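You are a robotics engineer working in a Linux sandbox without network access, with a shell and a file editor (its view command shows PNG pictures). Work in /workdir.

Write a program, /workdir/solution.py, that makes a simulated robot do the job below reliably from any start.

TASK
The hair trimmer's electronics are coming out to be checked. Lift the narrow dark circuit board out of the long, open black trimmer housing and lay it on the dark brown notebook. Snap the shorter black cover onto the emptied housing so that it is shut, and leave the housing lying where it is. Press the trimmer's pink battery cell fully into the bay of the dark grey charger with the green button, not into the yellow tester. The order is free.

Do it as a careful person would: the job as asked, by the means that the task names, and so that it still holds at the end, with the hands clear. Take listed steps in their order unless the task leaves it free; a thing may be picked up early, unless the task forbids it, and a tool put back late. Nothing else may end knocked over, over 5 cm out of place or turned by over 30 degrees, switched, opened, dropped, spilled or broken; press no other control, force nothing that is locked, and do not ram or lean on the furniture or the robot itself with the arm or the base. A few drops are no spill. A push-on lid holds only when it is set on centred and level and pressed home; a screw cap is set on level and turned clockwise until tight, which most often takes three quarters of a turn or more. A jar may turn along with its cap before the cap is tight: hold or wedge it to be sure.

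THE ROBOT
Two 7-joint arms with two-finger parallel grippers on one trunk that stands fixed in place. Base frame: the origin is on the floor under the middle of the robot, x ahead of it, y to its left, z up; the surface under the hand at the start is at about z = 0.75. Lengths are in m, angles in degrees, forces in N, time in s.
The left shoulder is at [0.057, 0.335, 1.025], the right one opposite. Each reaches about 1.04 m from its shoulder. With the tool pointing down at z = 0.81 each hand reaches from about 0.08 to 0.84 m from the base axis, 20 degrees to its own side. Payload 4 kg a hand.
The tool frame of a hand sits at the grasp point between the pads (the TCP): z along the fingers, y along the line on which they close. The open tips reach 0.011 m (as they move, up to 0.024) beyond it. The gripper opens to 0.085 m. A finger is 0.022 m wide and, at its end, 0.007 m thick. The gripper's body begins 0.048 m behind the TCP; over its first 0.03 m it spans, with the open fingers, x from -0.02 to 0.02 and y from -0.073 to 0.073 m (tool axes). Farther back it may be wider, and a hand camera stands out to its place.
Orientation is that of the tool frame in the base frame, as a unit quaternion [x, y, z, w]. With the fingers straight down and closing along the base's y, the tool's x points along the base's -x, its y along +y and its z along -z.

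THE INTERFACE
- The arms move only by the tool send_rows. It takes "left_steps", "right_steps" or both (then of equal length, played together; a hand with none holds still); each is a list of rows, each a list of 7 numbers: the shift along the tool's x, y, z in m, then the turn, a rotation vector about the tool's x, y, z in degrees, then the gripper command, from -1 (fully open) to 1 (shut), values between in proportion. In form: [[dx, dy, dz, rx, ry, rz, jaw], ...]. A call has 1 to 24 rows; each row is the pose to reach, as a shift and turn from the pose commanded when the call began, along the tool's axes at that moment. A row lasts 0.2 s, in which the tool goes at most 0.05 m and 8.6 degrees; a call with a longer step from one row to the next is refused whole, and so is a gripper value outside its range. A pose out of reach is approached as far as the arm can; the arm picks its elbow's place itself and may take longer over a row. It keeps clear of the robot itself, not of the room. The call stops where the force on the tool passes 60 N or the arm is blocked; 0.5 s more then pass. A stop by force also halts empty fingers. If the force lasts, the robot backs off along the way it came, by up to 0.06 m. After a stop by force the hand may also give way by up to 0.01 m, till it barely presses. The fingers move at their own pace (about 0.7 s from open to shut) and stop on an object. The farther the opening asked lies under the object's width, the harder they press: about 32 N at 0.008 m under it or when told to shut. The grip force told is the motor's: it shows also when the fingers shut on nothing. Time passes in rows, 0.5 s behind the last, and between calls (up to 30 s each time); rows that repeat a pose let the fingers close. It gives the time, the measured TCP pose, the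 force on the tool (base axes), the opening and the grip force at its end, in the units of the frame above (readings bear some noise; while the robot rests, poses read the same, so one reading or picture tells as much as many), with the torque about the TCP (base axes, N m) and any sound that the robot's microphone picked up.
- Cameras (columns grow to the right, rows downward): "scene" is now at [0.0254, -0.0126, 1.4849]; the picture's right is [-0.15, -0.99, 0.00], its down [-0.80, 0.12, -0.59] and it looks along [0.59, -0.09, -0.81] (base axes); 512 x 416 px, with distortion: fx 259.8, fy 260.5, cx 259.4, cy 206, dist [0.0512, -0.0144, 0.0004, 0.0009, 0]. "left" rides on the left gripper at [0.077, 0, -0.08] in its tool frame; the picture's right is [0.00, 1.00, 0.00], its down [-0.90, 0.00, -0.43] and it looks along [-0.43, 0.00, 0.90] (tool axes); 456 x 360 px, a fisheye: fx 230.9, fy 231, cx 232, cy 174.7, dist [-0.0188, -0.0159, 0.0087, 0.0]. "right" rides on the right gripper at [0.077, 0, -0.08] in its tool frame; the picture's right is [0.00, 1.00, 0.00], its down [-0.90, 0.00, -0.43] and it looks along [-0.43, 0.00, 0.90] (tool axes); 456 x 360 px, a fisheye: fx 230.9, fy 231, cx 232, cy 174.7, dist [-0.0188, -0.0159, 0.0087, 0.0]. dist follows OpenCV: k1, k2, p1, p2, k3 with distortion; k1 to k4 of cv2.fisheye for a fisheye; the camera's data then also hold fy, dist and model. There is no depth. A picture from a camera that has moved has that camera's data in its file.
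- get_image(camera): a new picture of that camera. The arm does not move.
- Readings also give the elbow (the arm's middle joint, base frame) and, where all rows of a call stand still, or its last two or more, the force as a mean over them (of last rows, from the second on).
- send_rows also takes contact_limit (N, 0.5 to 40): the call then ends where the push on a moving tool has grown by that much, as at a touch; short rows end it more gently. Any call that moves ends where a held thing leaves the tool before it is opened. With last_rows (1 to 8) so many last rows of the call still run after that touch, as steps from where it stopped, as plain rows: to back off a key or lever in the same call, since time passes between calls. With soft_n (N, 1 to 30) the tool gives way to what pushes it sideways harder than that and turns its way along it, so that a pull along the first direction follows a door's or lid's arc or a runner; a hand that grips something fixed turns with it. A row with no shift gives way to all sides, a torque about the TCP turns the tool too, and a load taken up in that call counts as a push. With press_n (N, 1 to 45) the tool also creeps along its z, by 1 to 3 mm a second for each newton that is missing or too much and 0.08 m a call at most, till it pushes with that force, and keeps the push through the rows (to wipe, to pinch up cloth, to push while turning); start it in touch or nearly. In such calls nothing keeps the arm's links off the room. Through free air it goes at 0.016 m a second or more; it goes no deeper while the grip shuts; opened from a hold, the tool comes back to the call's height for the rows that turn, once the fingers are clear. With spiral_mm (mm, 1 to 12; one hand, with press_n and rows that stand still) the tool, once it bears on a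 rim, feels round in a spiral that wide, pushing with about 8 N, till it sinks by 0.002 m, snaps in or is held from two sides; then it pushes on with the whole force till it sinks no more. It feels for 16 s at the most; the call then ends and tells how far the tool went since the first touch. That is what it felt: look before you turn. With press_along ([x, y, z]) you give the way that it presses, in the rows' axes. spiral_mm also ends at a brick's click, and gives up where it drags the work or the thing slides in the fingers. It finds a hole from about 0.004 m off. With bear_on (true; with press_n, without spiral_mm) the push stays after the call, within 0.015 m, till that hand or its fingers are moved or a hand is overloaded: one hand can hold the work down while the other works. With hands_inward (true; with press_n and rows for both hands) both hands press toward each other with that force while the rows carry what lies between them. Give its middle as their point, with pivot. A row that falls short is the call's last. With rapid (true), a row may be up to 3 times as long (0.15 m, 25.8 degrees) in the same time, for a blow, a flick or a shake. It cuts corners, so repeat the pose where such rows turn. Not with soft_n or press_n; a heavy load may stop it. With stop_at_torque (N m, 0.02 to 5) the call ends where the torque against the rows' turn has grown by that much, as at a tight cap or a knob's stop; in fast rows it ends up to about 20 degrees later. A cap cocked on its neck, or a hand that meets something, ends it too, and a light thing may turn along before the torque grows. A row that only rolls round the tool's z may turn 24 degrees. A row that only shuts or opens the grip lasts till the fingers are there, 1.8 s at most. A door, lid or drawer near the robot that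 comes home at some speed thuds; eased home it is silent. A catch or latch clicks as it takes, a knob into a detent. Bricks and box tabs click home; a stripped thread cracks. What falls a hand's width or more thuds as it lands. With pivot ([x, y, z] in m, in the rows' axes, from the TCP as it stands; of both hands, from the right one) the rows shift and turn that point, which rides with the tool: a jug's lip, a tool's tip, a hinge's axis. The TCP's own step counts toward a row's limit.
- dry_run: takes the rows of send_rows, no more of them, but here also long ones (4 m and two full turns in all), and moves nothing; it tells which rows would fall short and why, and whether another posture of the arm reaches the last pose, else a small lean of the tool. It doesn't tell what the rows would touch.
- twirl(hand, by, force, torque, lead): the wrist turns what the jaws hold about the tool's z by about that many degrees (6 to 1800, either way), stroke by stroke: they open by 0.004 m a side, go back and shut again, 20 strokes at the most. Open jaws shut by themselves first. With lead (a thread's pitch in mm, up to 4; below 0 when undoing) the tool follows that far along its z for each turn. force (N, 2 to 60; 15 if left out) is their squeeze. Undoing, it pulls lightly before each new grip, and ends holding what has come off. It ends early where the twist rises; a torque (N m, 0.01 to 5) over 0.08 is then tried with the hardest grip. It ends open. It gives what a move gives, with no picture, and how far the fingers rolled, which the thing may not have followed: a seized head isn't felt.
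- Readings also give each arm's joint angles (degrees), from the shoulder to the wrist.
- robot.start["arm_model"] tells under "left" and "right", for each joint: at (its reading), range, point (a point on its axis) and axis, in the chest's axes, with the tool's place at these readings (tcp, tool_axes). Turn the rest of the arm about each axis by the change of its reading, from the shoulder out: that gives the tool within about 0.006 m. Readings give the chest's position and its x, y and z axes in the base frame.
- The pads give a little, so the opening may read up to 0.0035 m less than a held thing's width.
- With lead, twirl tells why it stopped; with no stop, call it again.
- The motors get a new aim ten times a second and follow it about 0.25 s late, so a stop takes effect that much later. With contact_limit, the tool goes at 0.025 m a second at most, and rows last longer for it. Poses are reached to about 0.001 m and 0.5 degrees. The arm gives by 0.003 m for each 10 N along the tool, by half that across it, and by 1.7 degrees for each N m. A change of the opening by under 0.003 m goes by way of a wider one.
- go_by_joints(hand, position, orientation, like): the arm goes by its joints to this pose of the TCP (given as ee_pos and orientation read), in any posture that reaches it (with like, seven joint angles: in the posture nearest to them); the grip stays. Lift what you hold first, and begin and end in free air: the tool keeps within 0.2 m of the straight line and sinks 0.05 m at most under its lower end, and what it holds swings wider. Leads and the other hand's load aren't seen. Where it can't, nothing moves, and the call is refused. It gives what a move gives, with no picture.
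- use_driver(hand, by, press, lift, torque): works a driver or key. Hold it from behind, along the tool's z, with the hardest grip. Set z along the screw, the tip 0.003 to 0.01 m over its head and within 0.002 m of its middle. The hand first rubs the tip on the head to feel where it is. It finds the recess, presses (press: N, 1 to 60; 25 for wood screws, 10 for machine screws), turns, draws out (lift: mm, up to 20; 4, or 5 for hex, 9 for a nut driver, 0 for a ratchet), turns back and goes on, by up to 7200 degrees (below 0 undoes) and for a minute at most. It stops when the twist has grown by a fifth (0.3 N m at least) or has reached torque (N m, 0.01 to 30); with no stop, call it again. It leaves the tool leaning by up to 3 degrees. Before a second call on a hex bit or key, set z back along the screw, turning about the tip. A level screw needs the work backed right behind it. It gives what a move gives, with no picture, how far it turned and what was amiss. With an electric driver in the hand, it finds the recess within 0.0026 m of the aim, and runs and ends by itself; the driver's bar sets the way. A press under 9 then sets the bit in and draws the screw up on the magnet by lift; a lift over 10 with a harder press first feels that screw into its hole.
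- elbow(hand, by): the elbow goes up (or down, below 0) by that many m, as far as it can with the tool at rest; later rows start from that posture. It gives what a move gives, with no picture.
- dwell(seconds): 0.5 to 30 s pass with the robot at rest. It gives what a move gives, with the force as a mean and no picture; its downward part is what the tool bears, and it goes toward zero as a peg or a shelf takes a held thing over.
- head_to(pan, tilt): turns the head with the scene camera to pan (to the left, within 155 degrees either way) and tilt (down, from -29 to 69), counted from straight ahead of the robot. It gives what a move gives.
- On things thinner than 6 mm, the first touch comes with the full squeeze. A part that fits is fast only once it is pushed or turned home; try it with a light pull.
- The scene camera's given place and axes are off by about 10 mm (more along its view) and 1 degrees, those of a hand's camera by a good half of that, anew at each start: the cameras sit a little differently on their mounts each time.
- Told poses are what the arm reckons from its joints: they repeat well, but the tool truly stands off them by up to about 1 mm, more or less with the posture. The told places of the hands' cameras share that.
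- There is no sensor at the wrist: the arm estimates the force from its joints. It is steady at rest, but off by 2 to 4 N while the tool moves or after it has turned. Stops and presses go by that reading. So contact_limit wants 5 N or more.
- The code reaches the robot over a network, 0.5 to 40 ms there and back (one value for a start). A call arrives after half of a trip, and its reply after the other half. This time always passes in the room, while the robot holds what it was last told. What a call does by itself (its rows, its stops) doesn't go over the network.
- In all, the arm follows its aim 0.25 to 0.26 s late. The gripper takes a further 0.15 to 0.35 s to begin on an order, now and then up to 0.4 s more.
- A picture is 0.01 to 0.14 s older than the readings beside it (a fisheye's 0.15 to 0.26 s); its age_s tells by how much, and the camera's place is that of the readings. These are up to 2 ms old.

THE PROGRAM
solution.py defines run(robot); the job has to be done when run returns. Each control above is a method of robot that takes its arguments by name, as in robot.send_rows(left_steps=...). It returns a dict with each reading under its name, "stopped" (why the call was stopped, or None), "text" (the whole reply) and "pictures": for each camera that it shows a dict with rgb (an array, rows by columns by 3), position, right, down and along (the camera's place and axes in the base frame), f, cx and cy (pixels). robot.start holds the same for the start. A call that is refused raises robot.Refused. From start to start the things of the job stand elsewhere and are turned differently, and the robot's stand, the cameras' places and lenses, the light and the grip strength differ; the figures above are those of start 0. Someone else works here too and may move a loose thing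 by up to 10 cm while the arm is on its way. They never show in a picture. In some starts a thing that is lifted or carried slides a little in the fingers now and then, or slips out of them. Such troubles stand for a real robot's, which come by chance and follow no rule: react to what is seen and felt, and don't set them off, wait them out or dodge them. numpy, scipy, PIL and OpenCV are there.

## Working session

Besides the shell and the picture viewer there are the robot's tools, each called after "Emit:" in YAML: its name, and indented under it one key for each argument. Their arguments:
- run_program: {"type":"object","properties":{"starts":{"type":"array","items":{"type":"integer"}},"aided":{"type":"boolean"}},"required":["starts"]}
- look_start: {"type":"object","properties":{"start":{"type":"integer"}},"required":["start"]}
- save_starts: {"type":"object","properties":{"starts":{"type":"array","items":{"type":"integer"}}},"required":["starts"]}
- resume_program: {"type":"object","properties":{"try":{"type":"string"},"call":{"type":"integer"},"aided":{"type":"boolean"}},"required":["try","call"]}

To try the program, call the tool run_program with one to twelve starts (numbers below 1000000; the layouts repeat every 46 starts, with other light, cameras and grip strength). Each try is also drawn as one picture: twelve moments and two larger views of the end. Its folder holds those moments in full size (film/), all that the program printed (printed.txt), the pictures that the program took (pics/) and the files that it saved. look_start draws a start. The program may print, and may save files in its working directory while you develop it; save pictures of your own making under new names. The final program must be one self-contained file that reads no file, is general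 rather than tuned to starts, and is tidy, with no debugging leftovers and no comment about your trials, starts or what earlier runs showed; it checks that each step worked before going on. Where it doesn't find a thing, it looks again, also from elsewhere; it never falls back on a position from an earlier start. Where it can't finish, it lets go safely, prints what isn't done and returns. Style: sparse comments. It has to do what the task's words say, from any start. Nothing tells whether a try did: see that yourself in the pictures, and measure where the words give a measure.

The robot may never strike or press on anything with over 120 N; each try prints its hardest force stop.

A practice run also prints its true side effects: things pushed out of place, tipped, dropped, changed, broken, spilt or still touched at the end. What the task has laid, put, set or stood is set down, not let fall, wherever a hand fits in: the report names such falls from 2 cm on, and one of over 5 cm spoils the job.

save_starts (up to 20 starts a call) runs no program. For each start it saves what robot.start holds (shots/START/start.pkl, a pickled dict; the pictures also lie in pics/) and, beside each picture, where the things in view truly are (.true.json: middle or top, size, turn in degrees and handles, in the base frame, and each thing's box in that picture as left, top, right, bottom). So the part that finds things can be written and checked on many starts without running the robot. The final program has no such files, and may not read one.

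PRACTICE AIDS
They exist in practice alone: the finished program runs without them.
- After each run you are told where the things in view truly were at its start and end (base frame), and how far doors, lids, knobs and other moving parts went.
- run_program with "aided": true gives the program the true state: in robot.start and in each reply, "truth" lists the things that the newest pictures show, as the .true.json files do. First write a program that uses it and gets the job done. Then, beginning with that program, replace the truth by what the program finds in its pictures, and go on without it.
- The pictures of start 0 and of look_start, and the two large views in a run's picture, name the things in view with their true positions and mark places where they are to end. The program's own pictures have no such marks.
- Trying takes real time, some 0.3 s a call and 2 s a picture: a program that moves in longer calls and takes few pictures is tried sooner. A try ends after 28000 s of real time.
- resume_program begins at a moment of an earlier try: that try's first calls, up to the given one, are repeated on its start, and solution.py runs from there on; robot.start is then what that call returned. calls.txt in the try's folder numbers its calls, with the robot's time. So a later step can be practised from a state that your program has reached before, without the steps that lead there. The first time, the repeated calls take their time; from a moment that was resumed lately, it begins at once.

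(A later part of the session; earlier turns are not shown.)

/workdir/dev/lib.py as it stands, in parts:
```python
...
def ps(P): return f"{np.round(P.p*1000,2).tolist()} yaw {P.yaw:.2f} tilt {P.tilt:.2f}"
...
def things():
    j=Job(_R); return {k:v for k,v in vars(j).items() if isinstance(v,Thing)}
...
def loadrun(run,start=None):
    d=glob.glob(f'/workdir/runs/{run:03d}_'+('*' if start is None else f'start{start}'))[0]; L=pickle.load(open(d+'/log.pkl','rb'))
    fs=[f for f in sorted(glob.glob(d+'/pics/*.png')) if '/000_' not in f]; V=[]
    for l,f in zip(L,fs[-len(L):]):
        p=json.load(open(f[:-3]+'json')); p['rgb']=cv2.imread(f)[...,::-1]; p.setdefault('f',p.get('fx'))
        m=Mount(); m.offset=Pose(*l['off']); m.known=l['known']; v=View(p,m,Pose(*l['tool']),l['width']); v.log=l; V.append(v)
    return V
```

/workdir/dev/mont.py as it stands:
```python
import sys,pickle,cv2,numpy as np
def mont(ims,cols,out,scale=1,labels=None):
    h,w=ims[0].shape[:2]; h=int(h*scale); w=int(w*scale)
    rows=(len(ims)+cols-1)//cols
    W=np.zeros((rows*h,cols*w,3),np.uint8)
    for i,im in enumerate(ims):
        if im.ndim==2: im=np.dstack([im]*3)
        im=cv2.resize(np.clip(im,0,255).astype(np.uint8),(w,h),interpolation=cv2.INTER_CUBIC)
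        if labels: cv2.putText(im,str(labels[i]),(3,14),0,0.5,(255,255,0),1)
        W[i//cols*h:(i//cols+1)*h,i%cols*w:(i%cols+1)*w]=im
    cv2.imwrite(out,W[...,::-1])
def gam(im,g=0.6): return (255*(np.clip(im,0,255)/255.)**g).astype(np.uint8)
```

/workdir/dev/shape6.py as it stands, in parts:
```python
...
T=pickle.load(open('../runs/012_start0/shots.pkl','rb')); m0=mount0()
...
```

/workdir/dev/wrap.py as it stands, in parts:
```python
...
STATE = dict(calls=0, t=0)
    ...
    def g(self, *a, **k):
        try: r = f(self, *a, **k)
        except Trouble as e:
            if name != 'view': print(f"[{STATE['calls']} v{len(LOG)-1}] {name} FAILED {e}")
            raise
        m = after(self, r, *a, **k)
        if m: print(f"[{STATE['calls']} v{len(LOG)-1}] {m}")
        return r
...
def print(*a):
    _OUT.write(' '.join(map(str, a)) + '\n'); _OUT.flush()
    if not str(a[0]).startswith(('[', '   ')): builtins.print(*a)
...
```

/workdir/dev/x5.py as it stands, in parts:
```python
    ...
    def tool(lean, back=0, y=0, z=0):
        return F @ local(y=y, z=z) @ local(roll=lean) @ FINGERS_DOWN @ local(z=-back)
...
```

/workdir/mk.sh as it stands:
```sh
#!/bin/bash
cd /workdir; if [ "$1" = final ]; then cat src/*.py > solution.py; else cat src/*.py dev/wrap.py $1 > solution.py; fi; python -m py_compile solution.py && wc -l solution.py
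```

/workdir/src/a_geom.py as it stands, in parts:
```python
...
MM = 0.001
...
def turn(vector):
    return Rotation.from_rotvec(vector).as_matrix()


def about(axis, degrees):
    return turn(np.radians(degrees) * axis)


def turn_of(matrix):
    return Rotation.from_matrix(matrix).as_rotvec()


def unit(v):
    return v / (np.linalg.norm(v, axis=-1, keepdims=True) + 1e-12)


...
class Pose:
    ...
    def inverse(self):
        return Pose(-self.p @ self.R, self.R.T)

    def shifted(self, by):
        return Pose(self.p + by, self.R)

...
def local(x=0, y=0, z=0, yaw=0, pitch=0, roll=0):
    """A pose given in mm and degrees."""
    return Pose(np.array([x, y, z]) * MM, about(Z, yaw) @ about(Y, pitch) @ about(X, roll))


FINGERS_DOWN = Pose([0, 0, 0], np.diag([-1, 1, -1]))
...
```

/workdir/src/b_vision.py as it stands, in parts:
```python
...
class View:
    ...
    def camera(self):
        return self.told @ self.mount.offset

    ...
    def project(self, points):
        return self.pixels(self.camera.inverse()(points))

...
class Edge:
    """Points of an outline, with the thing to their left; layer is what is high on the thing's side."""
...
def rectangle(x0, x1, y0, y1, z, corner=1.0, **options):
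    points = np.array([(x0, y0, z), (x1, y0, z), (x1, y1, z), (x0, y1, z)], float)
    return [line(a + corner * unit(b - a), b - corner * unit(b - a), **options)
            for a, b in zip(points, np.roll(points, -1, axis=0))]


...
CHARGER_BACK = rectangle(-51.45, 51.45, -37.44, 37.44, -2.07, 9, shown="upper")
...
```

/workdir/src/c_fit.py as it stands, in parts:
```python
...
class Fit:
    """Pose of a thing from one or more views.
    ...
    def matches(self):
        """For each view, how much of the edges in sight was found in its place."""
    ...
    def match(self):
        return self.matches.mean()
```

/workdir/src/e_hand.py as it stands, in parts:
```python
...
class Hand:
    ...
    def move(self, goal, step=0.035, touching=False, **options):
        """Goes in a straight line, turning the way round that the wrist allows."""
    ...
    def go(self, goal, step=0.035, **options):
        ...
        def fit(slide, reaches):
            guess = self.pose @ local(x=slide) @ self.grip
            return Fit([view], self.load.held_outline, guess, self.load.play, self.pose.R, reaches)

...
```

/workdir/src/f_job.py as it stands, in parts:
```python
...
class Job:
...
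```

```bash
cd /workdir/dev && grep -E "charger|pick cell" ../runs/039_start1004/log.txt | head; python - <<'E'
from lib import *
V=loadrun(39,1004); T=things()['charger']
P=Pose([0.583,0.263,0.778],about(Z,19))
ims=[]
for i,v in enumerate(V[:20]):
    if np.linalg.norm((v.camera.p-P.p)[:2])<0.15 and v.camera.p[2]<1.0:
        f=T.fit([v],P,(15,8,5,3,2),slack=(4,6,6)); c=v.project(f.pose(np.array([0,0.0168,0.006]))).astype(int); d=np.linalg.norm(v.camera.p-f.pose.p); h=int(231*0.042/d)
        im=np.pad(gam(v.rgb,0.55),((h,h),(h,h),(0,0)))[c[1]:c[1]+2*h,c[0]:c[0]+2*h]
        if im.size: ims.append(cv2.resize(im,(440,440),interpolation=cv2.INTER_CUBIC))
W=loadrun(41,57); ims=ims[:4]+[cv2.resize(gam(w.rgb,0.55)[:,48:408],(440,440)) for w in W[-2:]]
mont(ims,3,'a.png',1)
E
```

```text
[42 v8] confirm charger True from (579.9 260.7 781.7) y18.0 t3.5 -> (582.1 262.6 780.1) y18.1 t3.6 [0.96, 0.59, 0.57]
[50 v10]    settle charger (582.2 262.8 779.3) y18.2 t3.3 m[0.99, 0.97] sh0.22
[74 v14] pick cell w0.0141 j [35.0, 35.0, -5.0, 112.0, 5.0, 34.0, 2.0]
[78 v15]    settle charger (582.3 262.7 779.1) y18.2 t3.4 m[0.99, 0.97, 1.0] sh0.28
[81 v16]    settle charger (582.3 262.6 779.0) y18.2 t3.5 m[0.99, 0.97, 1.0, 1.0] sh0.29
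[103 v17]    settle charger (582.9 263.1 779.0) y17.8 t3.9 m[1.0] sh0.00
[132 v19]    settle charger (583.6 263.8 779.9) y17.9 t3.9 m[0.99, 0.96] sh0.26
```

View /workdir/dev/a.png

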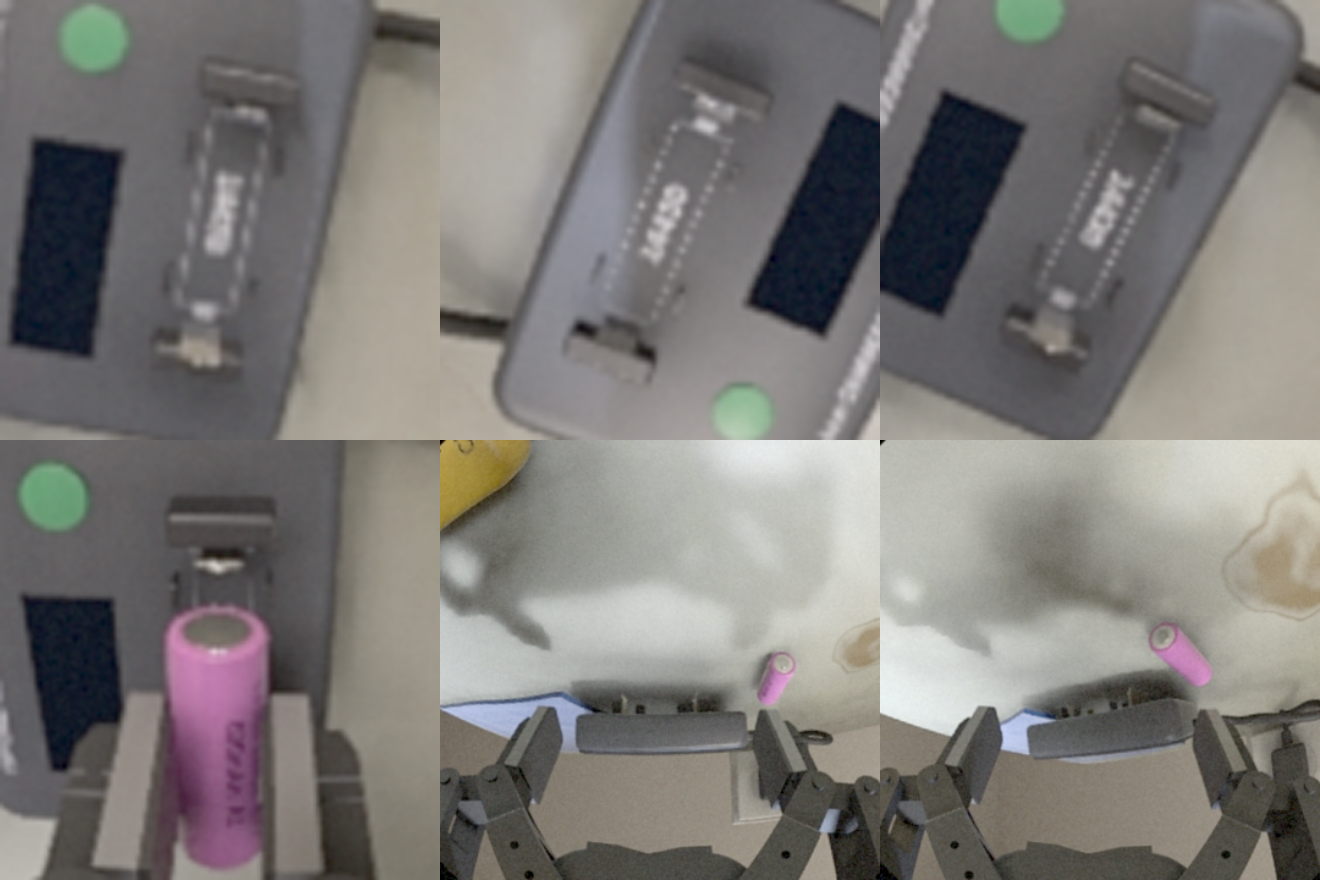

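```bash
cd /workdir && sed -n '128,140p' runs/041_start57/calls.txt; cat > dev/x7.py <<'E'
def _run(robot):
    job = Job(robot); h = job.left; h.opening = 0.0
    ax = about(Z, -97.4)[:, 0]
    top = h.pose
    for d in OFFSETS:
        goal = top.shifted(-0.017 * Z - d * MM * ax)
        h.go(goal.shifted(0.017 * Z)); STATE.pop('trace', 0)
        free = h.force
        h.move(goal @ local(z=-14), 0.004, touching=True); tr = []
        for depth in np.arange(-13, 14, 1.0):
            h.move(goal @ local(z=depth), touching=True)
            e = goal.inverse()(h.pose.p) / MM; f = h.force - free
            tr.append(f"{-e[2]:.1f}:{f[2]:.0f}({f@ax:.0f})")
            if f[2] > (LIMIT if e[2] < -3 else 12): break
        print('d', d, ' '.join(tr))
        h.go(goal.shifted(0.017 * Z), 0.005)
        if -e[2] < 3: break
    h.go(top.shifted(0.04 * Z + 0.04 * X))
E
echo "OFFSETS, LIMIT = [-1.2, -2.4], 9" > dev/p.py; ./mk.sh "dev/p.py dev/x7.py"
```

```text
128 210.7 s send_rows
129 210.7 s get_image
130 211.6 s send_rows
131 212.3 s send_rows
132 212.3 s get_image
133 213.3 s send_rows
134 214.2 s send_rows
135 215.1 s send_rows
136 216.0 s send_rows
137 216.9 s send_rows
138 217.9 s send_rows
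139 218.8 s send_rows
140 219.7 s send_rows
1200 solution.py
```

Emit:
resume_program:
  try: "041_start57"
  call: 132

```text
start 57: the program ran to its end; ended at 240 s after 29 calls; force stops 0; side effects: charger was pushed out of place; charger is still touched; picture: runs/042_start57/film.png
truly, at the start (base frame, m): circuit board middle [0.37, -0.028, 0.76], turned 90.0 degrees; dark notebook middle [0.289, -0.438, 0.755], turned -131.0 degrees; trimmer housing middle [0.37, -0.049, 0.757], turned 90.0 degrees; battery cell middle [0.258, 0.137, 0.757], turned -170.0 degrees; cell charger bay top [0.658, 0.26, 0.764], turned -7.0 degrees; flux tin lid middle [0.584, -0.148, 0.768], turned 90.0 degrees; flux brush middle [0.518, -0.153, 0.754], turned -92.0 degrees; computer mouse middle [0.585, -0.25, 0.772], turned 174.0 degrees; flux tin middle [0.584, -0.148, 0.761], turned 90.0 degrees; contact cleaner nozzle middle [0.584, -0.416, 0.964], slid to -0.0 (shut 0.0, open 0.003); cordless soldering iron middle [0.654, -0.1, 0.784], turned 90.0 degrees; brass wool pot middle [0.584, -0.068, 0.766], turned 90.0 degrees; stubby screwdriver middle [0.518, -0.31, 0.766], turned 95.0 degrees; contact cleaner can middle [0.584, -0.408, 0.853], turned 90.0 degrees; soldering iron stand middle [0.654, -0.128, 0.77], turned 90.0 degrees; clear tape roll middle [0.582, -0.348, 0.762], turned 90.0 degrees
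truly, at the end (base frame, m): circuit board middle [0.37, -0.028, 0.76], turned 90.0 degrees; dark notebook middle [0.289, -0.438, 0.755], turned -131.0 degrees; trimmer housing middle [0.37, -0.049, 0.757], turned 90.0 degrees; battery cell middle [0.598, 0.237, 0.757], turned -99.0 degrees; cell charger bay top [0.62, 0.236, 0.822], turned -97.0 degrees; cell charger middle [0.637, 0.234, 0.827], turned -97.0 degrees; cell charger cord middle [0.602, 0.354, 0.803]; cell tester spring contact middle [0.689, 0.087, 0.772], slid to -0.0006 (shut -0.001, open 0.002); cell tester middle [0.675, 0.065, 0.764], turned -90.0 degrees; cell charger plug middle [0.575, 0.427, 0.806], turned 0.0 degrees; microfibre cloth middle [0.808, 0.352, 0.753], its own corners [[0.918, 0.252, 0.753], [0.909, 0.456, 0.753], [0.704, 0.448, 0.753], [0.713, 0.244, 0.754]], 100% lying open; contact cleaner nozzle middle [0.584, -0.416, 0.964], slid to -0.0 (shut 0.0, open 0.003); contact cleaner can middle [0.584, -0.408, 0.853], turned 90.0 degrees; notebook cover middle [0.289, -0.438, 0.761], turned to -0.0 degrees (shut 0.0, open 178.0); brass wool pot middle [0.584, -0.068, 0.766], turned 90.0 degrees; stubby screwdriver middle [0.518, -0.31, 0.766], turned 95.0 degrees
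truly, parts that move: contact cleaner nozzle slides from 0 (shut) to 3 (open) mm: -0 at the start, -0 to -0 on the way, -0 at the end; notebook cover turns from 0 (shut) to 178 (open) degrees: -0 at the start, -0 to -0 on the way, -0 at the end; trimmer power button slides from 0 (shut) to 1 (open) mm: -0 at the start, -0 to -0 on the way, -0 at the end; circuit board spring contact slides from -1 (shut) to 2 (open) mm: -0.6 at the start, -0.6 to -0.6 on the way, -0.6 at the end; cell tester spring contact slides from -1 (shut) to 2 (open) mm: -0.6 at the start, -0.6 to -0.6 on the way, -0.6 at the end
d -1.2 12.3:2(-1) 11.9:2(0) 11.1:2(-1) 10.9:3(-0) 10.7:6(-0) 10.8:6(-1) 10.7:9(1) 10.6:9(-0) 10.6:10(-1)
d -2.4 13.3:1(-0) 12.2:2(-1) 10.7:2(-1) 9.8:2(-1) 9.3:2(-1) 7.8:3(-0) 7.2:3(0) 7.1:4(0) 6.7:5(-1) 6.1:7(1) 5.9:6(1) 5.5:8(2) 5.1:11(1)
```

```bash
cd /workdir && echo "OFFSETS, LIMIT = [-2.4], 14" > dev/p.py; ./mk.sh "dev/p.py dev/x7.py"
```

```text
1200 solution.py
```

Emit:
resume_program:
  try: "041_start57"
  call: 132

```text
start 57: the program ran to its end; ended at 228 s after 16 calls; force stops 0; side effects: charger was pushed out of place; charger is still touched; picture: runs/043_start57/film.png
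truly, at the start (base frame, m): circuit board middle [0.37, -0.028, 0.76], turned 90.0 degrees; dark notebook middle [0.289, -0.438, 0.755], turned -131.0 degrees; trimmer housing middle [0.37, -0.049, 0.757], turned 90.0 degrees; battery cell middle [0.258, 0.137, 0.757], turned -170.0 degrees; cell charger bay top [0.658, 0.26, 0.764], turned -7.0 degrees; flux tin lid middle [0.584, -0.148, 0.768], turned 90.0 degrees; flux brush middle [0.518, -0.153, 0.754], turned -92.0 degrees; computer mouse middle [0.585, -0.25, 0.772], turned 174.0 degrees; flux tin middle [0.584, -0.148, 0.761], turned 90.0 degrees; contact cleaner nozzle middle [0.584, -0.416, 0.964], slid to -0.0 (shut 0.0, open 0.003); cordless soldering iron middle [0.654, -0.1, 0.784], turned 90.0 degrees; brass wool pot middle [0.584, -0.068, 0.766], turned 90.0 degrees; stubby screwdriver middle [0.518, -0.31, 0.766], turned 95.0 degrees; contact cleaner can middle [0.584, -0.408, 0.853], turned 90.0 degrees; soldering iron stand middle [0.654, -0.128, 0.77], turned 90.0 degrees; clear tape roll middle [0.582, -0.348, 0.762], turned 90.0 degrees
truly, at the end (base frame, m): circuit board middle [0.37, -0.028, 0.76], turned 90.0 degrees; dark notebook middle [0.289, -0.438, 0.755], turned -131.0 degrees; trimmer housing middle [0.37, -0.049, 0.757], turned 90.0 degrees; battery cell middle [0.582, 0.241, 0.757], turned -98.0 degrees; cell charger bay top [0.62, 0.237, 0.822], turned -98.0 degrees; cell charger middle [0.637, 0.235, 0.828], turned -98.0 degrees; cell charger cord middle [0.602, 0.355, 0.804]; cell tester spring contact middle [0.689, 0.087, 0.772], slid to -0.0006 (shut -0.001, open 0.002); cell charger plug middle [0.575, 0.427, 0.806], turned 0.0 degrees; cell tester middle [0.675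, 0.065, 0.764], turned -90.0 degrees; microfibre cloth middle [0.808, 0.352, 0.753], its own corners [[0.918, 0.252, 0.753], [0.909, 0.456, 0.753], [0.704, 0.448, 0.753], [0.713, 0.244, 0.754]], 100% lying open; contact cleaner nozzle middle [0.584, -0.416, 0.964], slid to -0.0 (shut 0.0, open 0.003); contact cleaner can middle [0.584, -0.408, 0.853], turned 90.0 degrees; notebook cover middle [0.289, -0.438, 0.761], turned to -0.0 degrees (shut 0.0, open 178.0); brass wool pot middle [0.584, -0.068, 0.766], turned 90.0 degrees; stubby screwdriver middle [0.518, -0.31, 0.766], turned 95.0 degrees
truly, parts that move: contact cleaner nozzle slides from 0 (shut) to 3 (open) mm: -0 at the start, -0 to -0 on the way, -0 at the end; cell tester spring contact slides from -1 (shut) to 2 (open) mm: -0.6 at the start, -0.6 to -0.6 on the way, -0.6 at the end; notebook cover turns from 0 (shut) to 178 (open) degrees: -0 at the start, -0 to -0 on the way, -0 at the end; trimmer power button slides from 0 (shut) to 1 (open) mm: -0 at the start, -0 to -0 on the way, -0 at the end
d -2.4 13.4:1(-0) 11.7:1(2) 11.1:1(-0) 10.9:2(-0) 10.7:5(-0) 10.9:4(-0) 10.8:8(1) 10.8:9(0) 10.7:10(1) 10.7:12(-0) 10.5:13(-1) 10.3:16(0)
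```

```bash
cd /workdir/dev && python - <<'E'
from lib import *
for run,st,I in ((41,57,(16,17,25,26,27,28)),(40,11,(14,15,23,24,25))):
    V=loadrun(run,st)
    print('mount',(V[-1].mount.offset.p/MM).round(1),np.degrees(turn_of(V[-1].mount.offset.R)).round(2))
    for i in I: print(i,ps(V[i].tool))
V=loadrun(41,57); T=things()['overturned']
grip=Pose(np.array([-0.4,0,-0.5])*MM, FINGERS_DOWN.R@about(Z,180)); ims=[]
for i in (26,27):
    v=V[i]; f=Fit([v],CHARGER_BACK,v.tool@grip,(4,0.3,4,0.1,2,0.3),v.tool.R,(8,5,3,2)); print(ps(f.pose),f.match); ims.append(gam(v.rgb,0.7))
P=Pose([0.6609,0.2824,0.7831],about(Z,172.4)@about(X,14.6))
for I in ((16,17),(16,17,25),(25,),(23,),(16,17,23)):
    f=T.fit([V[i] for i in I],P); print(I,ps(f.pose),np.degrees(turn_of(about(Z,-f.pose.yaw)@f.pose.R)).round(1),f.matches,(f.shifts/MM).round(1).tolist())
E
grep -E "v2[4-6]\]" ../runs/041_start57/log.txt | cut -c1-150
```

```text
mount [ 3.6  0.2 -0.2] [-0.01  0.01 -0.58]
16 [631.5, 252.7, 883.6] yaw -134.97 tilt 0.26
17 [691.1, 312.0, 883.4] yaw 45.03 tilt 0.16
25 [661.1, 289.9, 813.4] yaw 172.14 tilt 14.52
26 [599.1, 237.3, 806.0] yaw 82.78 tilt 0.23
27 [598.0, 236.6, 806.7] yaw 82.78 tilt 0.23
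28 [598.7, 236.7, 800.0] yaw 82.78 tilt 0.80
mount [-2.4 -2.  -5.2] [-0.08 -0.38 -0.08]
14 [630.6, 252.6, 882.5] yaw -135.08 tilt 0.34
15 [689.7, 312.0, 882.2] yaw 44.92 tilt 0.23
23 [659.6, 290.2, 813.2] yaw 172.37 tilt 14.62
24 [597.5, 238.4, 805.5] yaw 81.72 tilt 0.26
25 [596.6, 238.7, 782.7] yaw 81.65 tilt 0.34
[599.95, 238.58, 806.4] yaw -97.29 tilt 0.21 0.9635513769130535
[598.75, 237.47, 806.32] yaw -97.28 tilt 0.25 0.9635513769130535
(16, 17) [660.92, 282.4, 783.08] yaw 172.42 tilt 14.61 [14.5  2.1 -0. ] [0.88338263 0.91312937] [[0.1, -0.1, 0.2], [-0.1, 0.1, -0.2]]
(16, 17, 25) [660.35, 282.52, 783.73] yaw 172.42 tilt 14.75 [14.6  1.9  0. ] [0.87560813 0.90432855 0.81685634] [[0.8, -0.2, -0.0], [0.5, -0.0, -0.3], [-1.3, 0.2, 0.4]]
(25,) [658.09, 282.74, 783.65] yaw 172.60 tilt 15.01 [14.8  2.4 -0. ] [0.82509949] [[-0.0, 0.0, 0.0]]
(23,) [662.42, 282.3, 783.31] yaw 172.57 tilt 14.77 [14.6  2.   0. ] [1.] [[0.0, -0.0, 0.0]]
(16, 17, 23) [661.36, 282.45, 783.42] yaw 172.51 tilt 14.81 [14.7  2.2 -0. ] [0.87560813 0.93264682 1.        ] [[-0.3, -0.1, 0.2], [-0.5, 0.2, -0.2], [0.8, -0.1, 0.0]]
[118 v24]    settle cell (582.8 239.8 758.5) y-97.4 t0.3 m[1.0, 0.99] sh0.13
[127 v25] pick overturned charger w0.076 j [-1.0, 53.0, 4.0, 71.0, -21.0, 58.0, 22.0]
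[131 v26]    grip overturned charger (-1.4 -0.7 -0.4) r[-0.5, -0.3, 179.9] m0.96 w0.076
```

```bash
cd /workdir/dev && cat > r11.py <<'E'
from lib import *
def back(r):
    def outline(eye):
        edges=[]
        for e in rectangle(-52+r,52-r,-38+r,38-r,-r,9-r):
            out=e.outward[0]; d=e.points[0]-eye; a=np.arctan2(d@out,-d[2]); n=np.cos(a)*out+np.sin(a)*Z
            if a>-0.03: edges.append(Edge(e.points/MM+r*n))
        return edges
    return outline
A=loadrun(41,57); B=loadrun(40,11)
P=Pose([0.6609,0.2824,0.7831],about(Z,172.4)@about(X,14.6))
grip=Pose(np.array([-0.4,0,-0.5])*MM, FINGERS_DOWN.R@about(Z,180))
for r in (0.5,2,3,4,5):
    M=back(r); print('r',r)
    for V,I,h in ((A,(16,17,23,25),26),(B,(14,15,21,23),24)):
        f=Fit([V[i] for i in I],M,P,[15,15,4,15,2,12],about(Z,P.yaw)); f2=Fit([V[i] for i in I[:2]],M,P,[15,15,4,15,2,12],about(Z,P.yaw))
        s=Fit([V[I[3]]],M,f2.pose,[15,15,.5,.15,.15,12],about(Z,P.yaw))
        v=V[h]; g=Fit([v],M,v.tool@grip,(4,0.3,4,0.1,2,0.3),v.tool.R)
        print('  ',ps(f.pose),f.matches.round(2),(f.shifts[:,0]/MM).round(1),'sw',round(f.swell,2),'| two',(f2.pose.p/MM).round(1),'close',(s.pose.p/MM).round(1),'held',(g.pose.p/MM).round(1))
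E
python r11.py
```

```text
r 0.5
   [661.14, 282.09, 781.47] yaw 172.49 tilt 14.85 [0.89 0.93 1.   0.64] [-0.2 -0.2  1.7 -1.4] sw -0.45 | two [660.9 282.  779.8] close [657.  281.9 780. ] held [600.1 239.7 803.5]
   [659.7, 281.96, 780.61] yaw 172.21 tilt 14.61 [0.9  0.98 0.99 0.82] [ 0.2  0.1  1.6 -1.9] sw -0.5 | two [659.9 281.8 779.2] close [656.4 282.1 779.1] held [597.3 240.4 802.9]
r 2
   [661.0, 282.3, 782.42] yaw 172.50 tilt 14.86 [0.89 0.92 1.   0.79] [-0.1 -0.1  1.6 -1.5] sw -0.41 | two [660.9 282.2 780.9] close [657.5 282.1 781.2] held [600.  238.9 804.7]
   [659.7, 282.28, 781.63] yaw 172.20 tilt 14.87 [0.9  0.98 0.99 0.84] [ 0.2  0.1  1.5 -1.8] sw -0.44 | two [659.9 282.1 780.4] close [656.9 282.3 780.3] held [597.2 239.7 804.1]
r 3
   [660.89, 282.45, 783.04] yaw 172.51 tilt 14.86 [0.89 0.94 1.   0.82] [ 0.   0.   1.6 -1.6] sw -0.38 | two [660.9 282.4 781.7] close [657.8 282.3 782. ] held [600.  238.4 805.4]
   [659.68, 282.45, 782.31] yaw 172.21 tilt 14.92 [0.9  0.98 1.   0.84] [ 0.2  0.1  1.4 -1.7] sw -0.41 | two [659.9 282.2 781.1] close [657.2 282.5 781.1] held [597.1 239.1 804.9]
r 4
   [660.86, 282.61, 783.72] yaw 172.51 tilt 14.87 [0.89 0.94 1.   0.82] [ 0.1  0.   1.4 -1.5] sw -0.35 | two [660.9 282.6 782.5] close [658.1 282.5 782.8] held [599.9 237.9 806.2]
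   [659.68, 282.63, 783.0] yaw 172.21 tilt 14.95 [0.9  0.98 1.   0.84] [ 0.2  0.1  1.2 -1.5] sw -0.37 | two [659.9 282.4 781.9] close [657.4 282.7 781.9] held [597.  238.6 805.7]
r 5
   [660.85, 282.78, 784.41] yaw 172.52 tilt 14.87 [0.89 0.94 1.   0.82] [ 0.1  0.   1.3 -1.4] sw -0.32 | two [660.9 282.8 783.3] close [658.4 282.6 783.6] held [599.8 237.4 807. ]
   [659.69, 282.8, 783.69] yaw 172.20 tilt 14.97 [0.9  0.98 1.   0.84] [ 0.2  0.1  1.1 -1.3] sw -0.33 | two [659.9 282.6 782.7] close [657.8 282.9 782.7] held [597.  238.1 806.5]
```

```bash
cd /workdir/dev && cat > r12.py <<'E'
from lib import *
from scipy.optimize import least_squares
A=loadrun(41,57); B=loadrun(40,11)
P=Pose([0.6609,0.2824,0.7831],about(Z,172.4)@about(X,14.6))
data=[]
for V,I in ((A,(15,16,17,23,25)),(B,(13,14,15,21,23))):
    obs=[]
    for i in I:
        f=Fit([V[i]],CHARGER_BACK,P,[15,15,4,15,2,12],about(Z,P.yaw)); t=f.traces[0]; ok=(np.abs(f.misses[0])<0.9)&(t[:,7]>0.5)
        v=V[i]; px=t[ok,3:5]; xy=(px-v.centre)/v.focal; rd=np.linalg.norm(xy,axis=1); th=rd.copy()
        for _ in range(20): th=rd/np.polyval(v.lens,th**2)
        rays=np.c_[xy/rd[:,None]*np.sin(th)[:,None],np.cos(th)]@v.camera.R.T
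        obs.append((i,v.camera.p,rays,t[ok,9].astype(int)))
    data.append(obs)
def res(q,show=False):
    L,W,r=q[:3]*MM; out=[]
    for k,obs in enumerate(data):
        u=q[3+6*k:9+6*k]; Q=Pose(P.p+u[:3]*MM,P.R@turn(np.radians(u[3:])))
        for i,eye,rays,e in obs:
            o=Q.inverse()(eye); d=rays@Q.R
            for n in np.unique(e):
                m=e==n; outw=CHARGER_BACK[n].outward[0]; al=np.cross(Z,outw); c=outw*((L if abs(outw[0])>.5 else W)-r)-r*Z
                nn=unit(np.cross(d[m],al)); nn*=np.sign(nn@outw)[:,None]
                x=((o-c)@nn.T-r)/MM
                out.append(x.mean()); out.append((x-x.mean())@np.linspace(-1,1,m.sum())/m.sum())
                if show: print(k,i,outw.round(),'angle',np.degrees(np.arctan2(nn[:,2],nn@outw)).mean().round(),m.sum(),'miss',x.mean().round(2),'dist',round(np.linalg.norm(o-c)*1000))
    return np.array(out)
s=least_squares(res,np.r_[52,38,3,np.zeros(12)]); print(s.x.round(2)); res(s.x,True)
E
python r12.py
```

```text
[52.03 38.1  14.26 -0.11  2.22  7.57  0.77  2.27 -0.16 -1.26  1.89  6.85
  0.1   2.47 -0.7 ]
0 15 [ 0. -1.  0.] angle 30.0 26 miss -0.04 dist 230
0 15 [1. 0. 0.] angle 8.0 27 miss -0.07 dist 220
0 15 [-1.  0.  0.] angle 21.0 11 miss -0.05 dist 228
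0 16 [ 0. -1.  0.] angle 19.0 42 miss 0.03 dist 196
0 16 [1. 0. 0.] angle 24.0 26 miss -0.07 dist 201
0 16 [ 0.  1. -0.] angle 4.0 43 miss -0.2 dist 190
0 16 [-1.  0.  0.] angle 6.0 7 miss -0.01 dist 189
0 17 [ 0. -1.  0.] angle 33.0 19 miss -0.1 dist 201
0 17 [1. 0. 0.] angle 12.0 27 miss 0.03 dist 191
0 17 [-1.  0.  0.] angle 22.0 12 miss -0.07 dist 197
0 23 [ 0. -1.  0.] angle 13.0 37 miss 0.05 dist 146
0 23 [ 0.  1. -0.] angle 20.0 34 miss -0.09 dist 149
0 23 [-1.  0.  0.] angle 41.0 29 miss 0.06 dist 165
0 25 [ 0. -1.  0.] angle 21.0 13 miss 0.05 dist 146
0 25 [1. 0. 0.] angle 49.0 23 miss 0.05 dist 166
0 25 [ 0.  1. -0.] angle 15.0 39 miss 0.3 dist 143
1 13 [ 0. -1.  0.] angle 33.0 28 miss 0.04 dist 238
1 13 [1. 0. 0.] angle 10.0 27 miss 0.09 dist 227
1 13 [-1.  0.  0.] angle 19.0 5 miss 0.02 dist 233
1 14 [ 0. -1.  0.] angle 16.0 43 miss -0.25 dist 199
1 14 [1. 0. 0.] angle 23.0 27 miss -0.09 dist 205
1 14 [ 0.  1. -0.] angle 7.0 43 miss 0.02 dist 195
1 14 [-1.  0.  0.] angle 7.0 7 miss 0.07 dist 194
1 15 [ 0. -1.  0.] angle 34.0 16 miss -0.02 dist 206
1 15 [1. 0. 0.] angle 12.0 27 miss 0.1 dist 196
1 15 [-1.  0.  0.] angle 20.0 8 miss -0.04 dist 201
1 21 [ 0. -1.  0.] angle 10.0 42 miss -0.0 dist 153
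1 21 [ 0.  1. -0.] angle 21.0 35 miss 0.16 dist 157
1 21 [-1.  0.  0.] angle 42.0 29 miss 0.04 dist 173
1 23 [ 0. -1.  0.] angle 17.0 18 miss 0.23 dist 149
1 23 [1. 0. 0.] angle 49.0 24 miss -0.06 dist 171
1 23 [ 0.  1. -0.] angle 18.0 38 miss -0.18 dist 149
```

```bash
cd /workdir/dev && cat > r13.py <<'E'
from lib import *
def back(a,z):
    RIM=CHARGER_BACK; BEV=rectangle(-a,a,-a+13.9,a-13.9,z,7,shown="upper")
    return lambda eye:[lo if (lo.points[0]-eye)@lo.outward[0]<0.45*eye[2] else hi for lo,hi in zip(RIM,BEV)]
A=loadrun(41,57); B=loadrun(40,11)
P=Pose([0.6609,0.2824,0.7831],about(Z,172.4)@about(X,14.6))
grip=Pose(np.array([-0.4,0,-0.5])*MM, FINGERS_DOWN.R@about(Z,180))
for a,z in ((49.5,1.6),(50,1),(49,2.5),(50,1.6)):
    M=back(a,z); print(a,z)
    for V,I,h in ((A,(16,17,23,25),26),(B,(14,15,21,23),24)):
        f=Fit([V[i] for i in I],M,P,[15,15,4,15,2,12],about(Z,P.yaw)); f2=Fit([V[i] for i in I[:2]],M,P,[15,15,4,15,2,12],about(Z,P.yaw))
        s=Fit([V[I[3]]],M,f2.pose,[15,15,.5,.15,.15,12],about(Z,P.yaw))
        v=V[h]; g=Fit([v],M,v.tool@grip,(4,0.3,4,0.1,2,0.3),v.tool.R); goal=V[I[3]].tool@local(z=32)
        print('  ',ps(f.pose),f.matches.round(2),(f.shifts[:,0]/MM).round(1),'sw',round(f.swell,2),'| two',(f2.pose.p/MM).round(1),'close',(s.pose.p/MM).round(1),'| expected grip',(goal.inverse()(f2.pose.p)/MM).round(1),'held',(v.tool.inverse()(g.pose.p)/MM).round(1),g.match.round(2))
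E
python r13.py
```

```text
49.5 1.6
   [660.86, 282.38, 783.54] yaw 172.50 tilt 14.89 [0.89 0.92 1.   0.81] [ 0.  -0.1  0.2 -0.2] sw -0.07 | two [660.9 282.3 783.3] close [660.5 282.3 783.5] | expected grip [-0.4 -0.1 -1. ] held [ 2.4 -0.7 -0.4] 0.98
   [659.72, 282.38, 782.59] yaw 172.20 tilt 15.05 [0.91 0.98 0.99 0.84] [ 0.2 -0.  -0.1 -0.1] sw -0.01 | two [659.8 282.1 782.5] close [659.6 282.6 782.5] | expected grip [ 0.3  0.1 -0.3] held [ 3.1  0.6 -0.5] 0.98
50 1
   [660.84, 282.33, 783.43] yaw 172.50 tilt 14.86 [0.88 0.91 1.   0.82] [ 0.2 -0.1  0.2 -0.3] sw -0.04 | two [660.9 282.2 783.1] close [660.2 282.3 783.4] | expected grip [-0.3 -0.1 -0.8] held [ 1.6 -0.6 -0.2] 0.98
   [659.69, 282.38, 782.62] yaw 172.20 tilt 15.05 [0.9  0.97 0.99 0.83] [ 0.3 -0.  -0.  -0.2] sw -0.02 | two [659.8 282.  782.5] close [659.5 282.6 782.5] | expected grip [ 0.3  0.1 -0.3] held [ 2.3  0.5 -0.3] 0.96
49 2.5
   [660.88, 282.35, 783.43] yaw 172.49 tilt 14.91 [0.89 0.91 1.   0.8 ] [-0.1 -0.1 -0.   0.2] sw -0.03 | two [660.8 282.3 783.4] close [661.1 282.3 783.5] | expected grip [-0.4 -0.1 -1.1] held [ 3.4 -0.7 -0.5] 0.96
   [659.75, 282.33, 782.43] yaw 172.19 tilt 15.08 [0.91 0.98 0.99 0.83] [ 0.2 -0.1 -0.3  0.2] sw 0.04 | two [659.8 282.1 782.5] close [660.1 282.5 782.5] | expected grip [ 0.3  0.1 -0.3] held [ 4.1  0.6 -0.6] 0.98
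50 1.6
   [660.85, 282.18, 783.09] yaw 172.50 tilt 14.86 [0.87 0.93 1.   0.8 ] [ 0.3 -0.1 -0.2  0. ] sw 0.07 | two [660.8 282.  782.9] close [660.6 282.2 783.3] | expected grip [-0.3  0.1 -0.4] held [ 2.  -0.5  0.1] 0.96
   [659.68, 282.24, 782.37] yaw 172.20 tilt 15.11 [0.91 0.97 1.   0.82] [ 0.2 -0.  -0.4  0.2] sw 0.07 | two [659.8 281.9 782.5] close [660.1 282.5 782.5] | expected grip [ 0.3  0.3 -0.2] held [2.7 0.3 0.1] 0.96
```

```bash
cd /workdir; ls; ls src dev keep; wc -l src/*; cat mk.sh; diff -rq src keep/src_039
```

```text
__pycache__
a.png
dev
keep
mk.sh
pics
runs
shots
solution.py
src
start0
dev:
a.png
b.png
ba0.py
base.py
c.png
cal7.pkl
cellonly.py
det0.py
det1.py
drop.py
e1.py
e2.py
e3.py
e4.py
e5.py
e6.py
e7.py
e8.py
e9.py
ed.py
ends.pkl
extra.py
geo.py
lib.py
m0.png
m1.png
m2.png
m3.png
mont.py
p.py
pol.py
pol2.py
r1.py
r10.py
r11.py
r12.py
r13.py
r2.py
r3.py
r4.py
r5.py
r6.py
r7.py
r8.py
r9.py
rep.sh
rim.py
shape1.py
shape2.py
shape3.py
shape4.py
shape5.py
shape6.py
shape7.py
st.py
summ.py
summ2.py
sv.py
t1.py
t2.py
wrap.py
x1.py
x2.py
x3.py
x4.py
x5.py
x7.py

keep:
src_027
src_036
src_039

src:
a_geom.py
b_vision.py
c_fit.py
d_things.py
e_hand.py
f_job.py
   93 src/a_geom.py
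  163 src/b_vision.py
  110 src/c_fit.py
  140 src/d_things.py
  203 src/e_hand.py
  404 src/f_job.py
 1113 total
#!/bin/bash
cd /workdir; if [ "$1" = final ]; then cat src/*.py > solution.py; else cat src/*.py dev/wrap.py $1 > solution.py; fi; python -m py_compile solution.py && wc -l solution.py
Files src/b_vision.py and keep/src_039/b_vision.py differ
Files src/e_hand.py and keep/src_039/e_hand.py differ
Files src/f_job.py and keep/src_039/f_job.py differ
```

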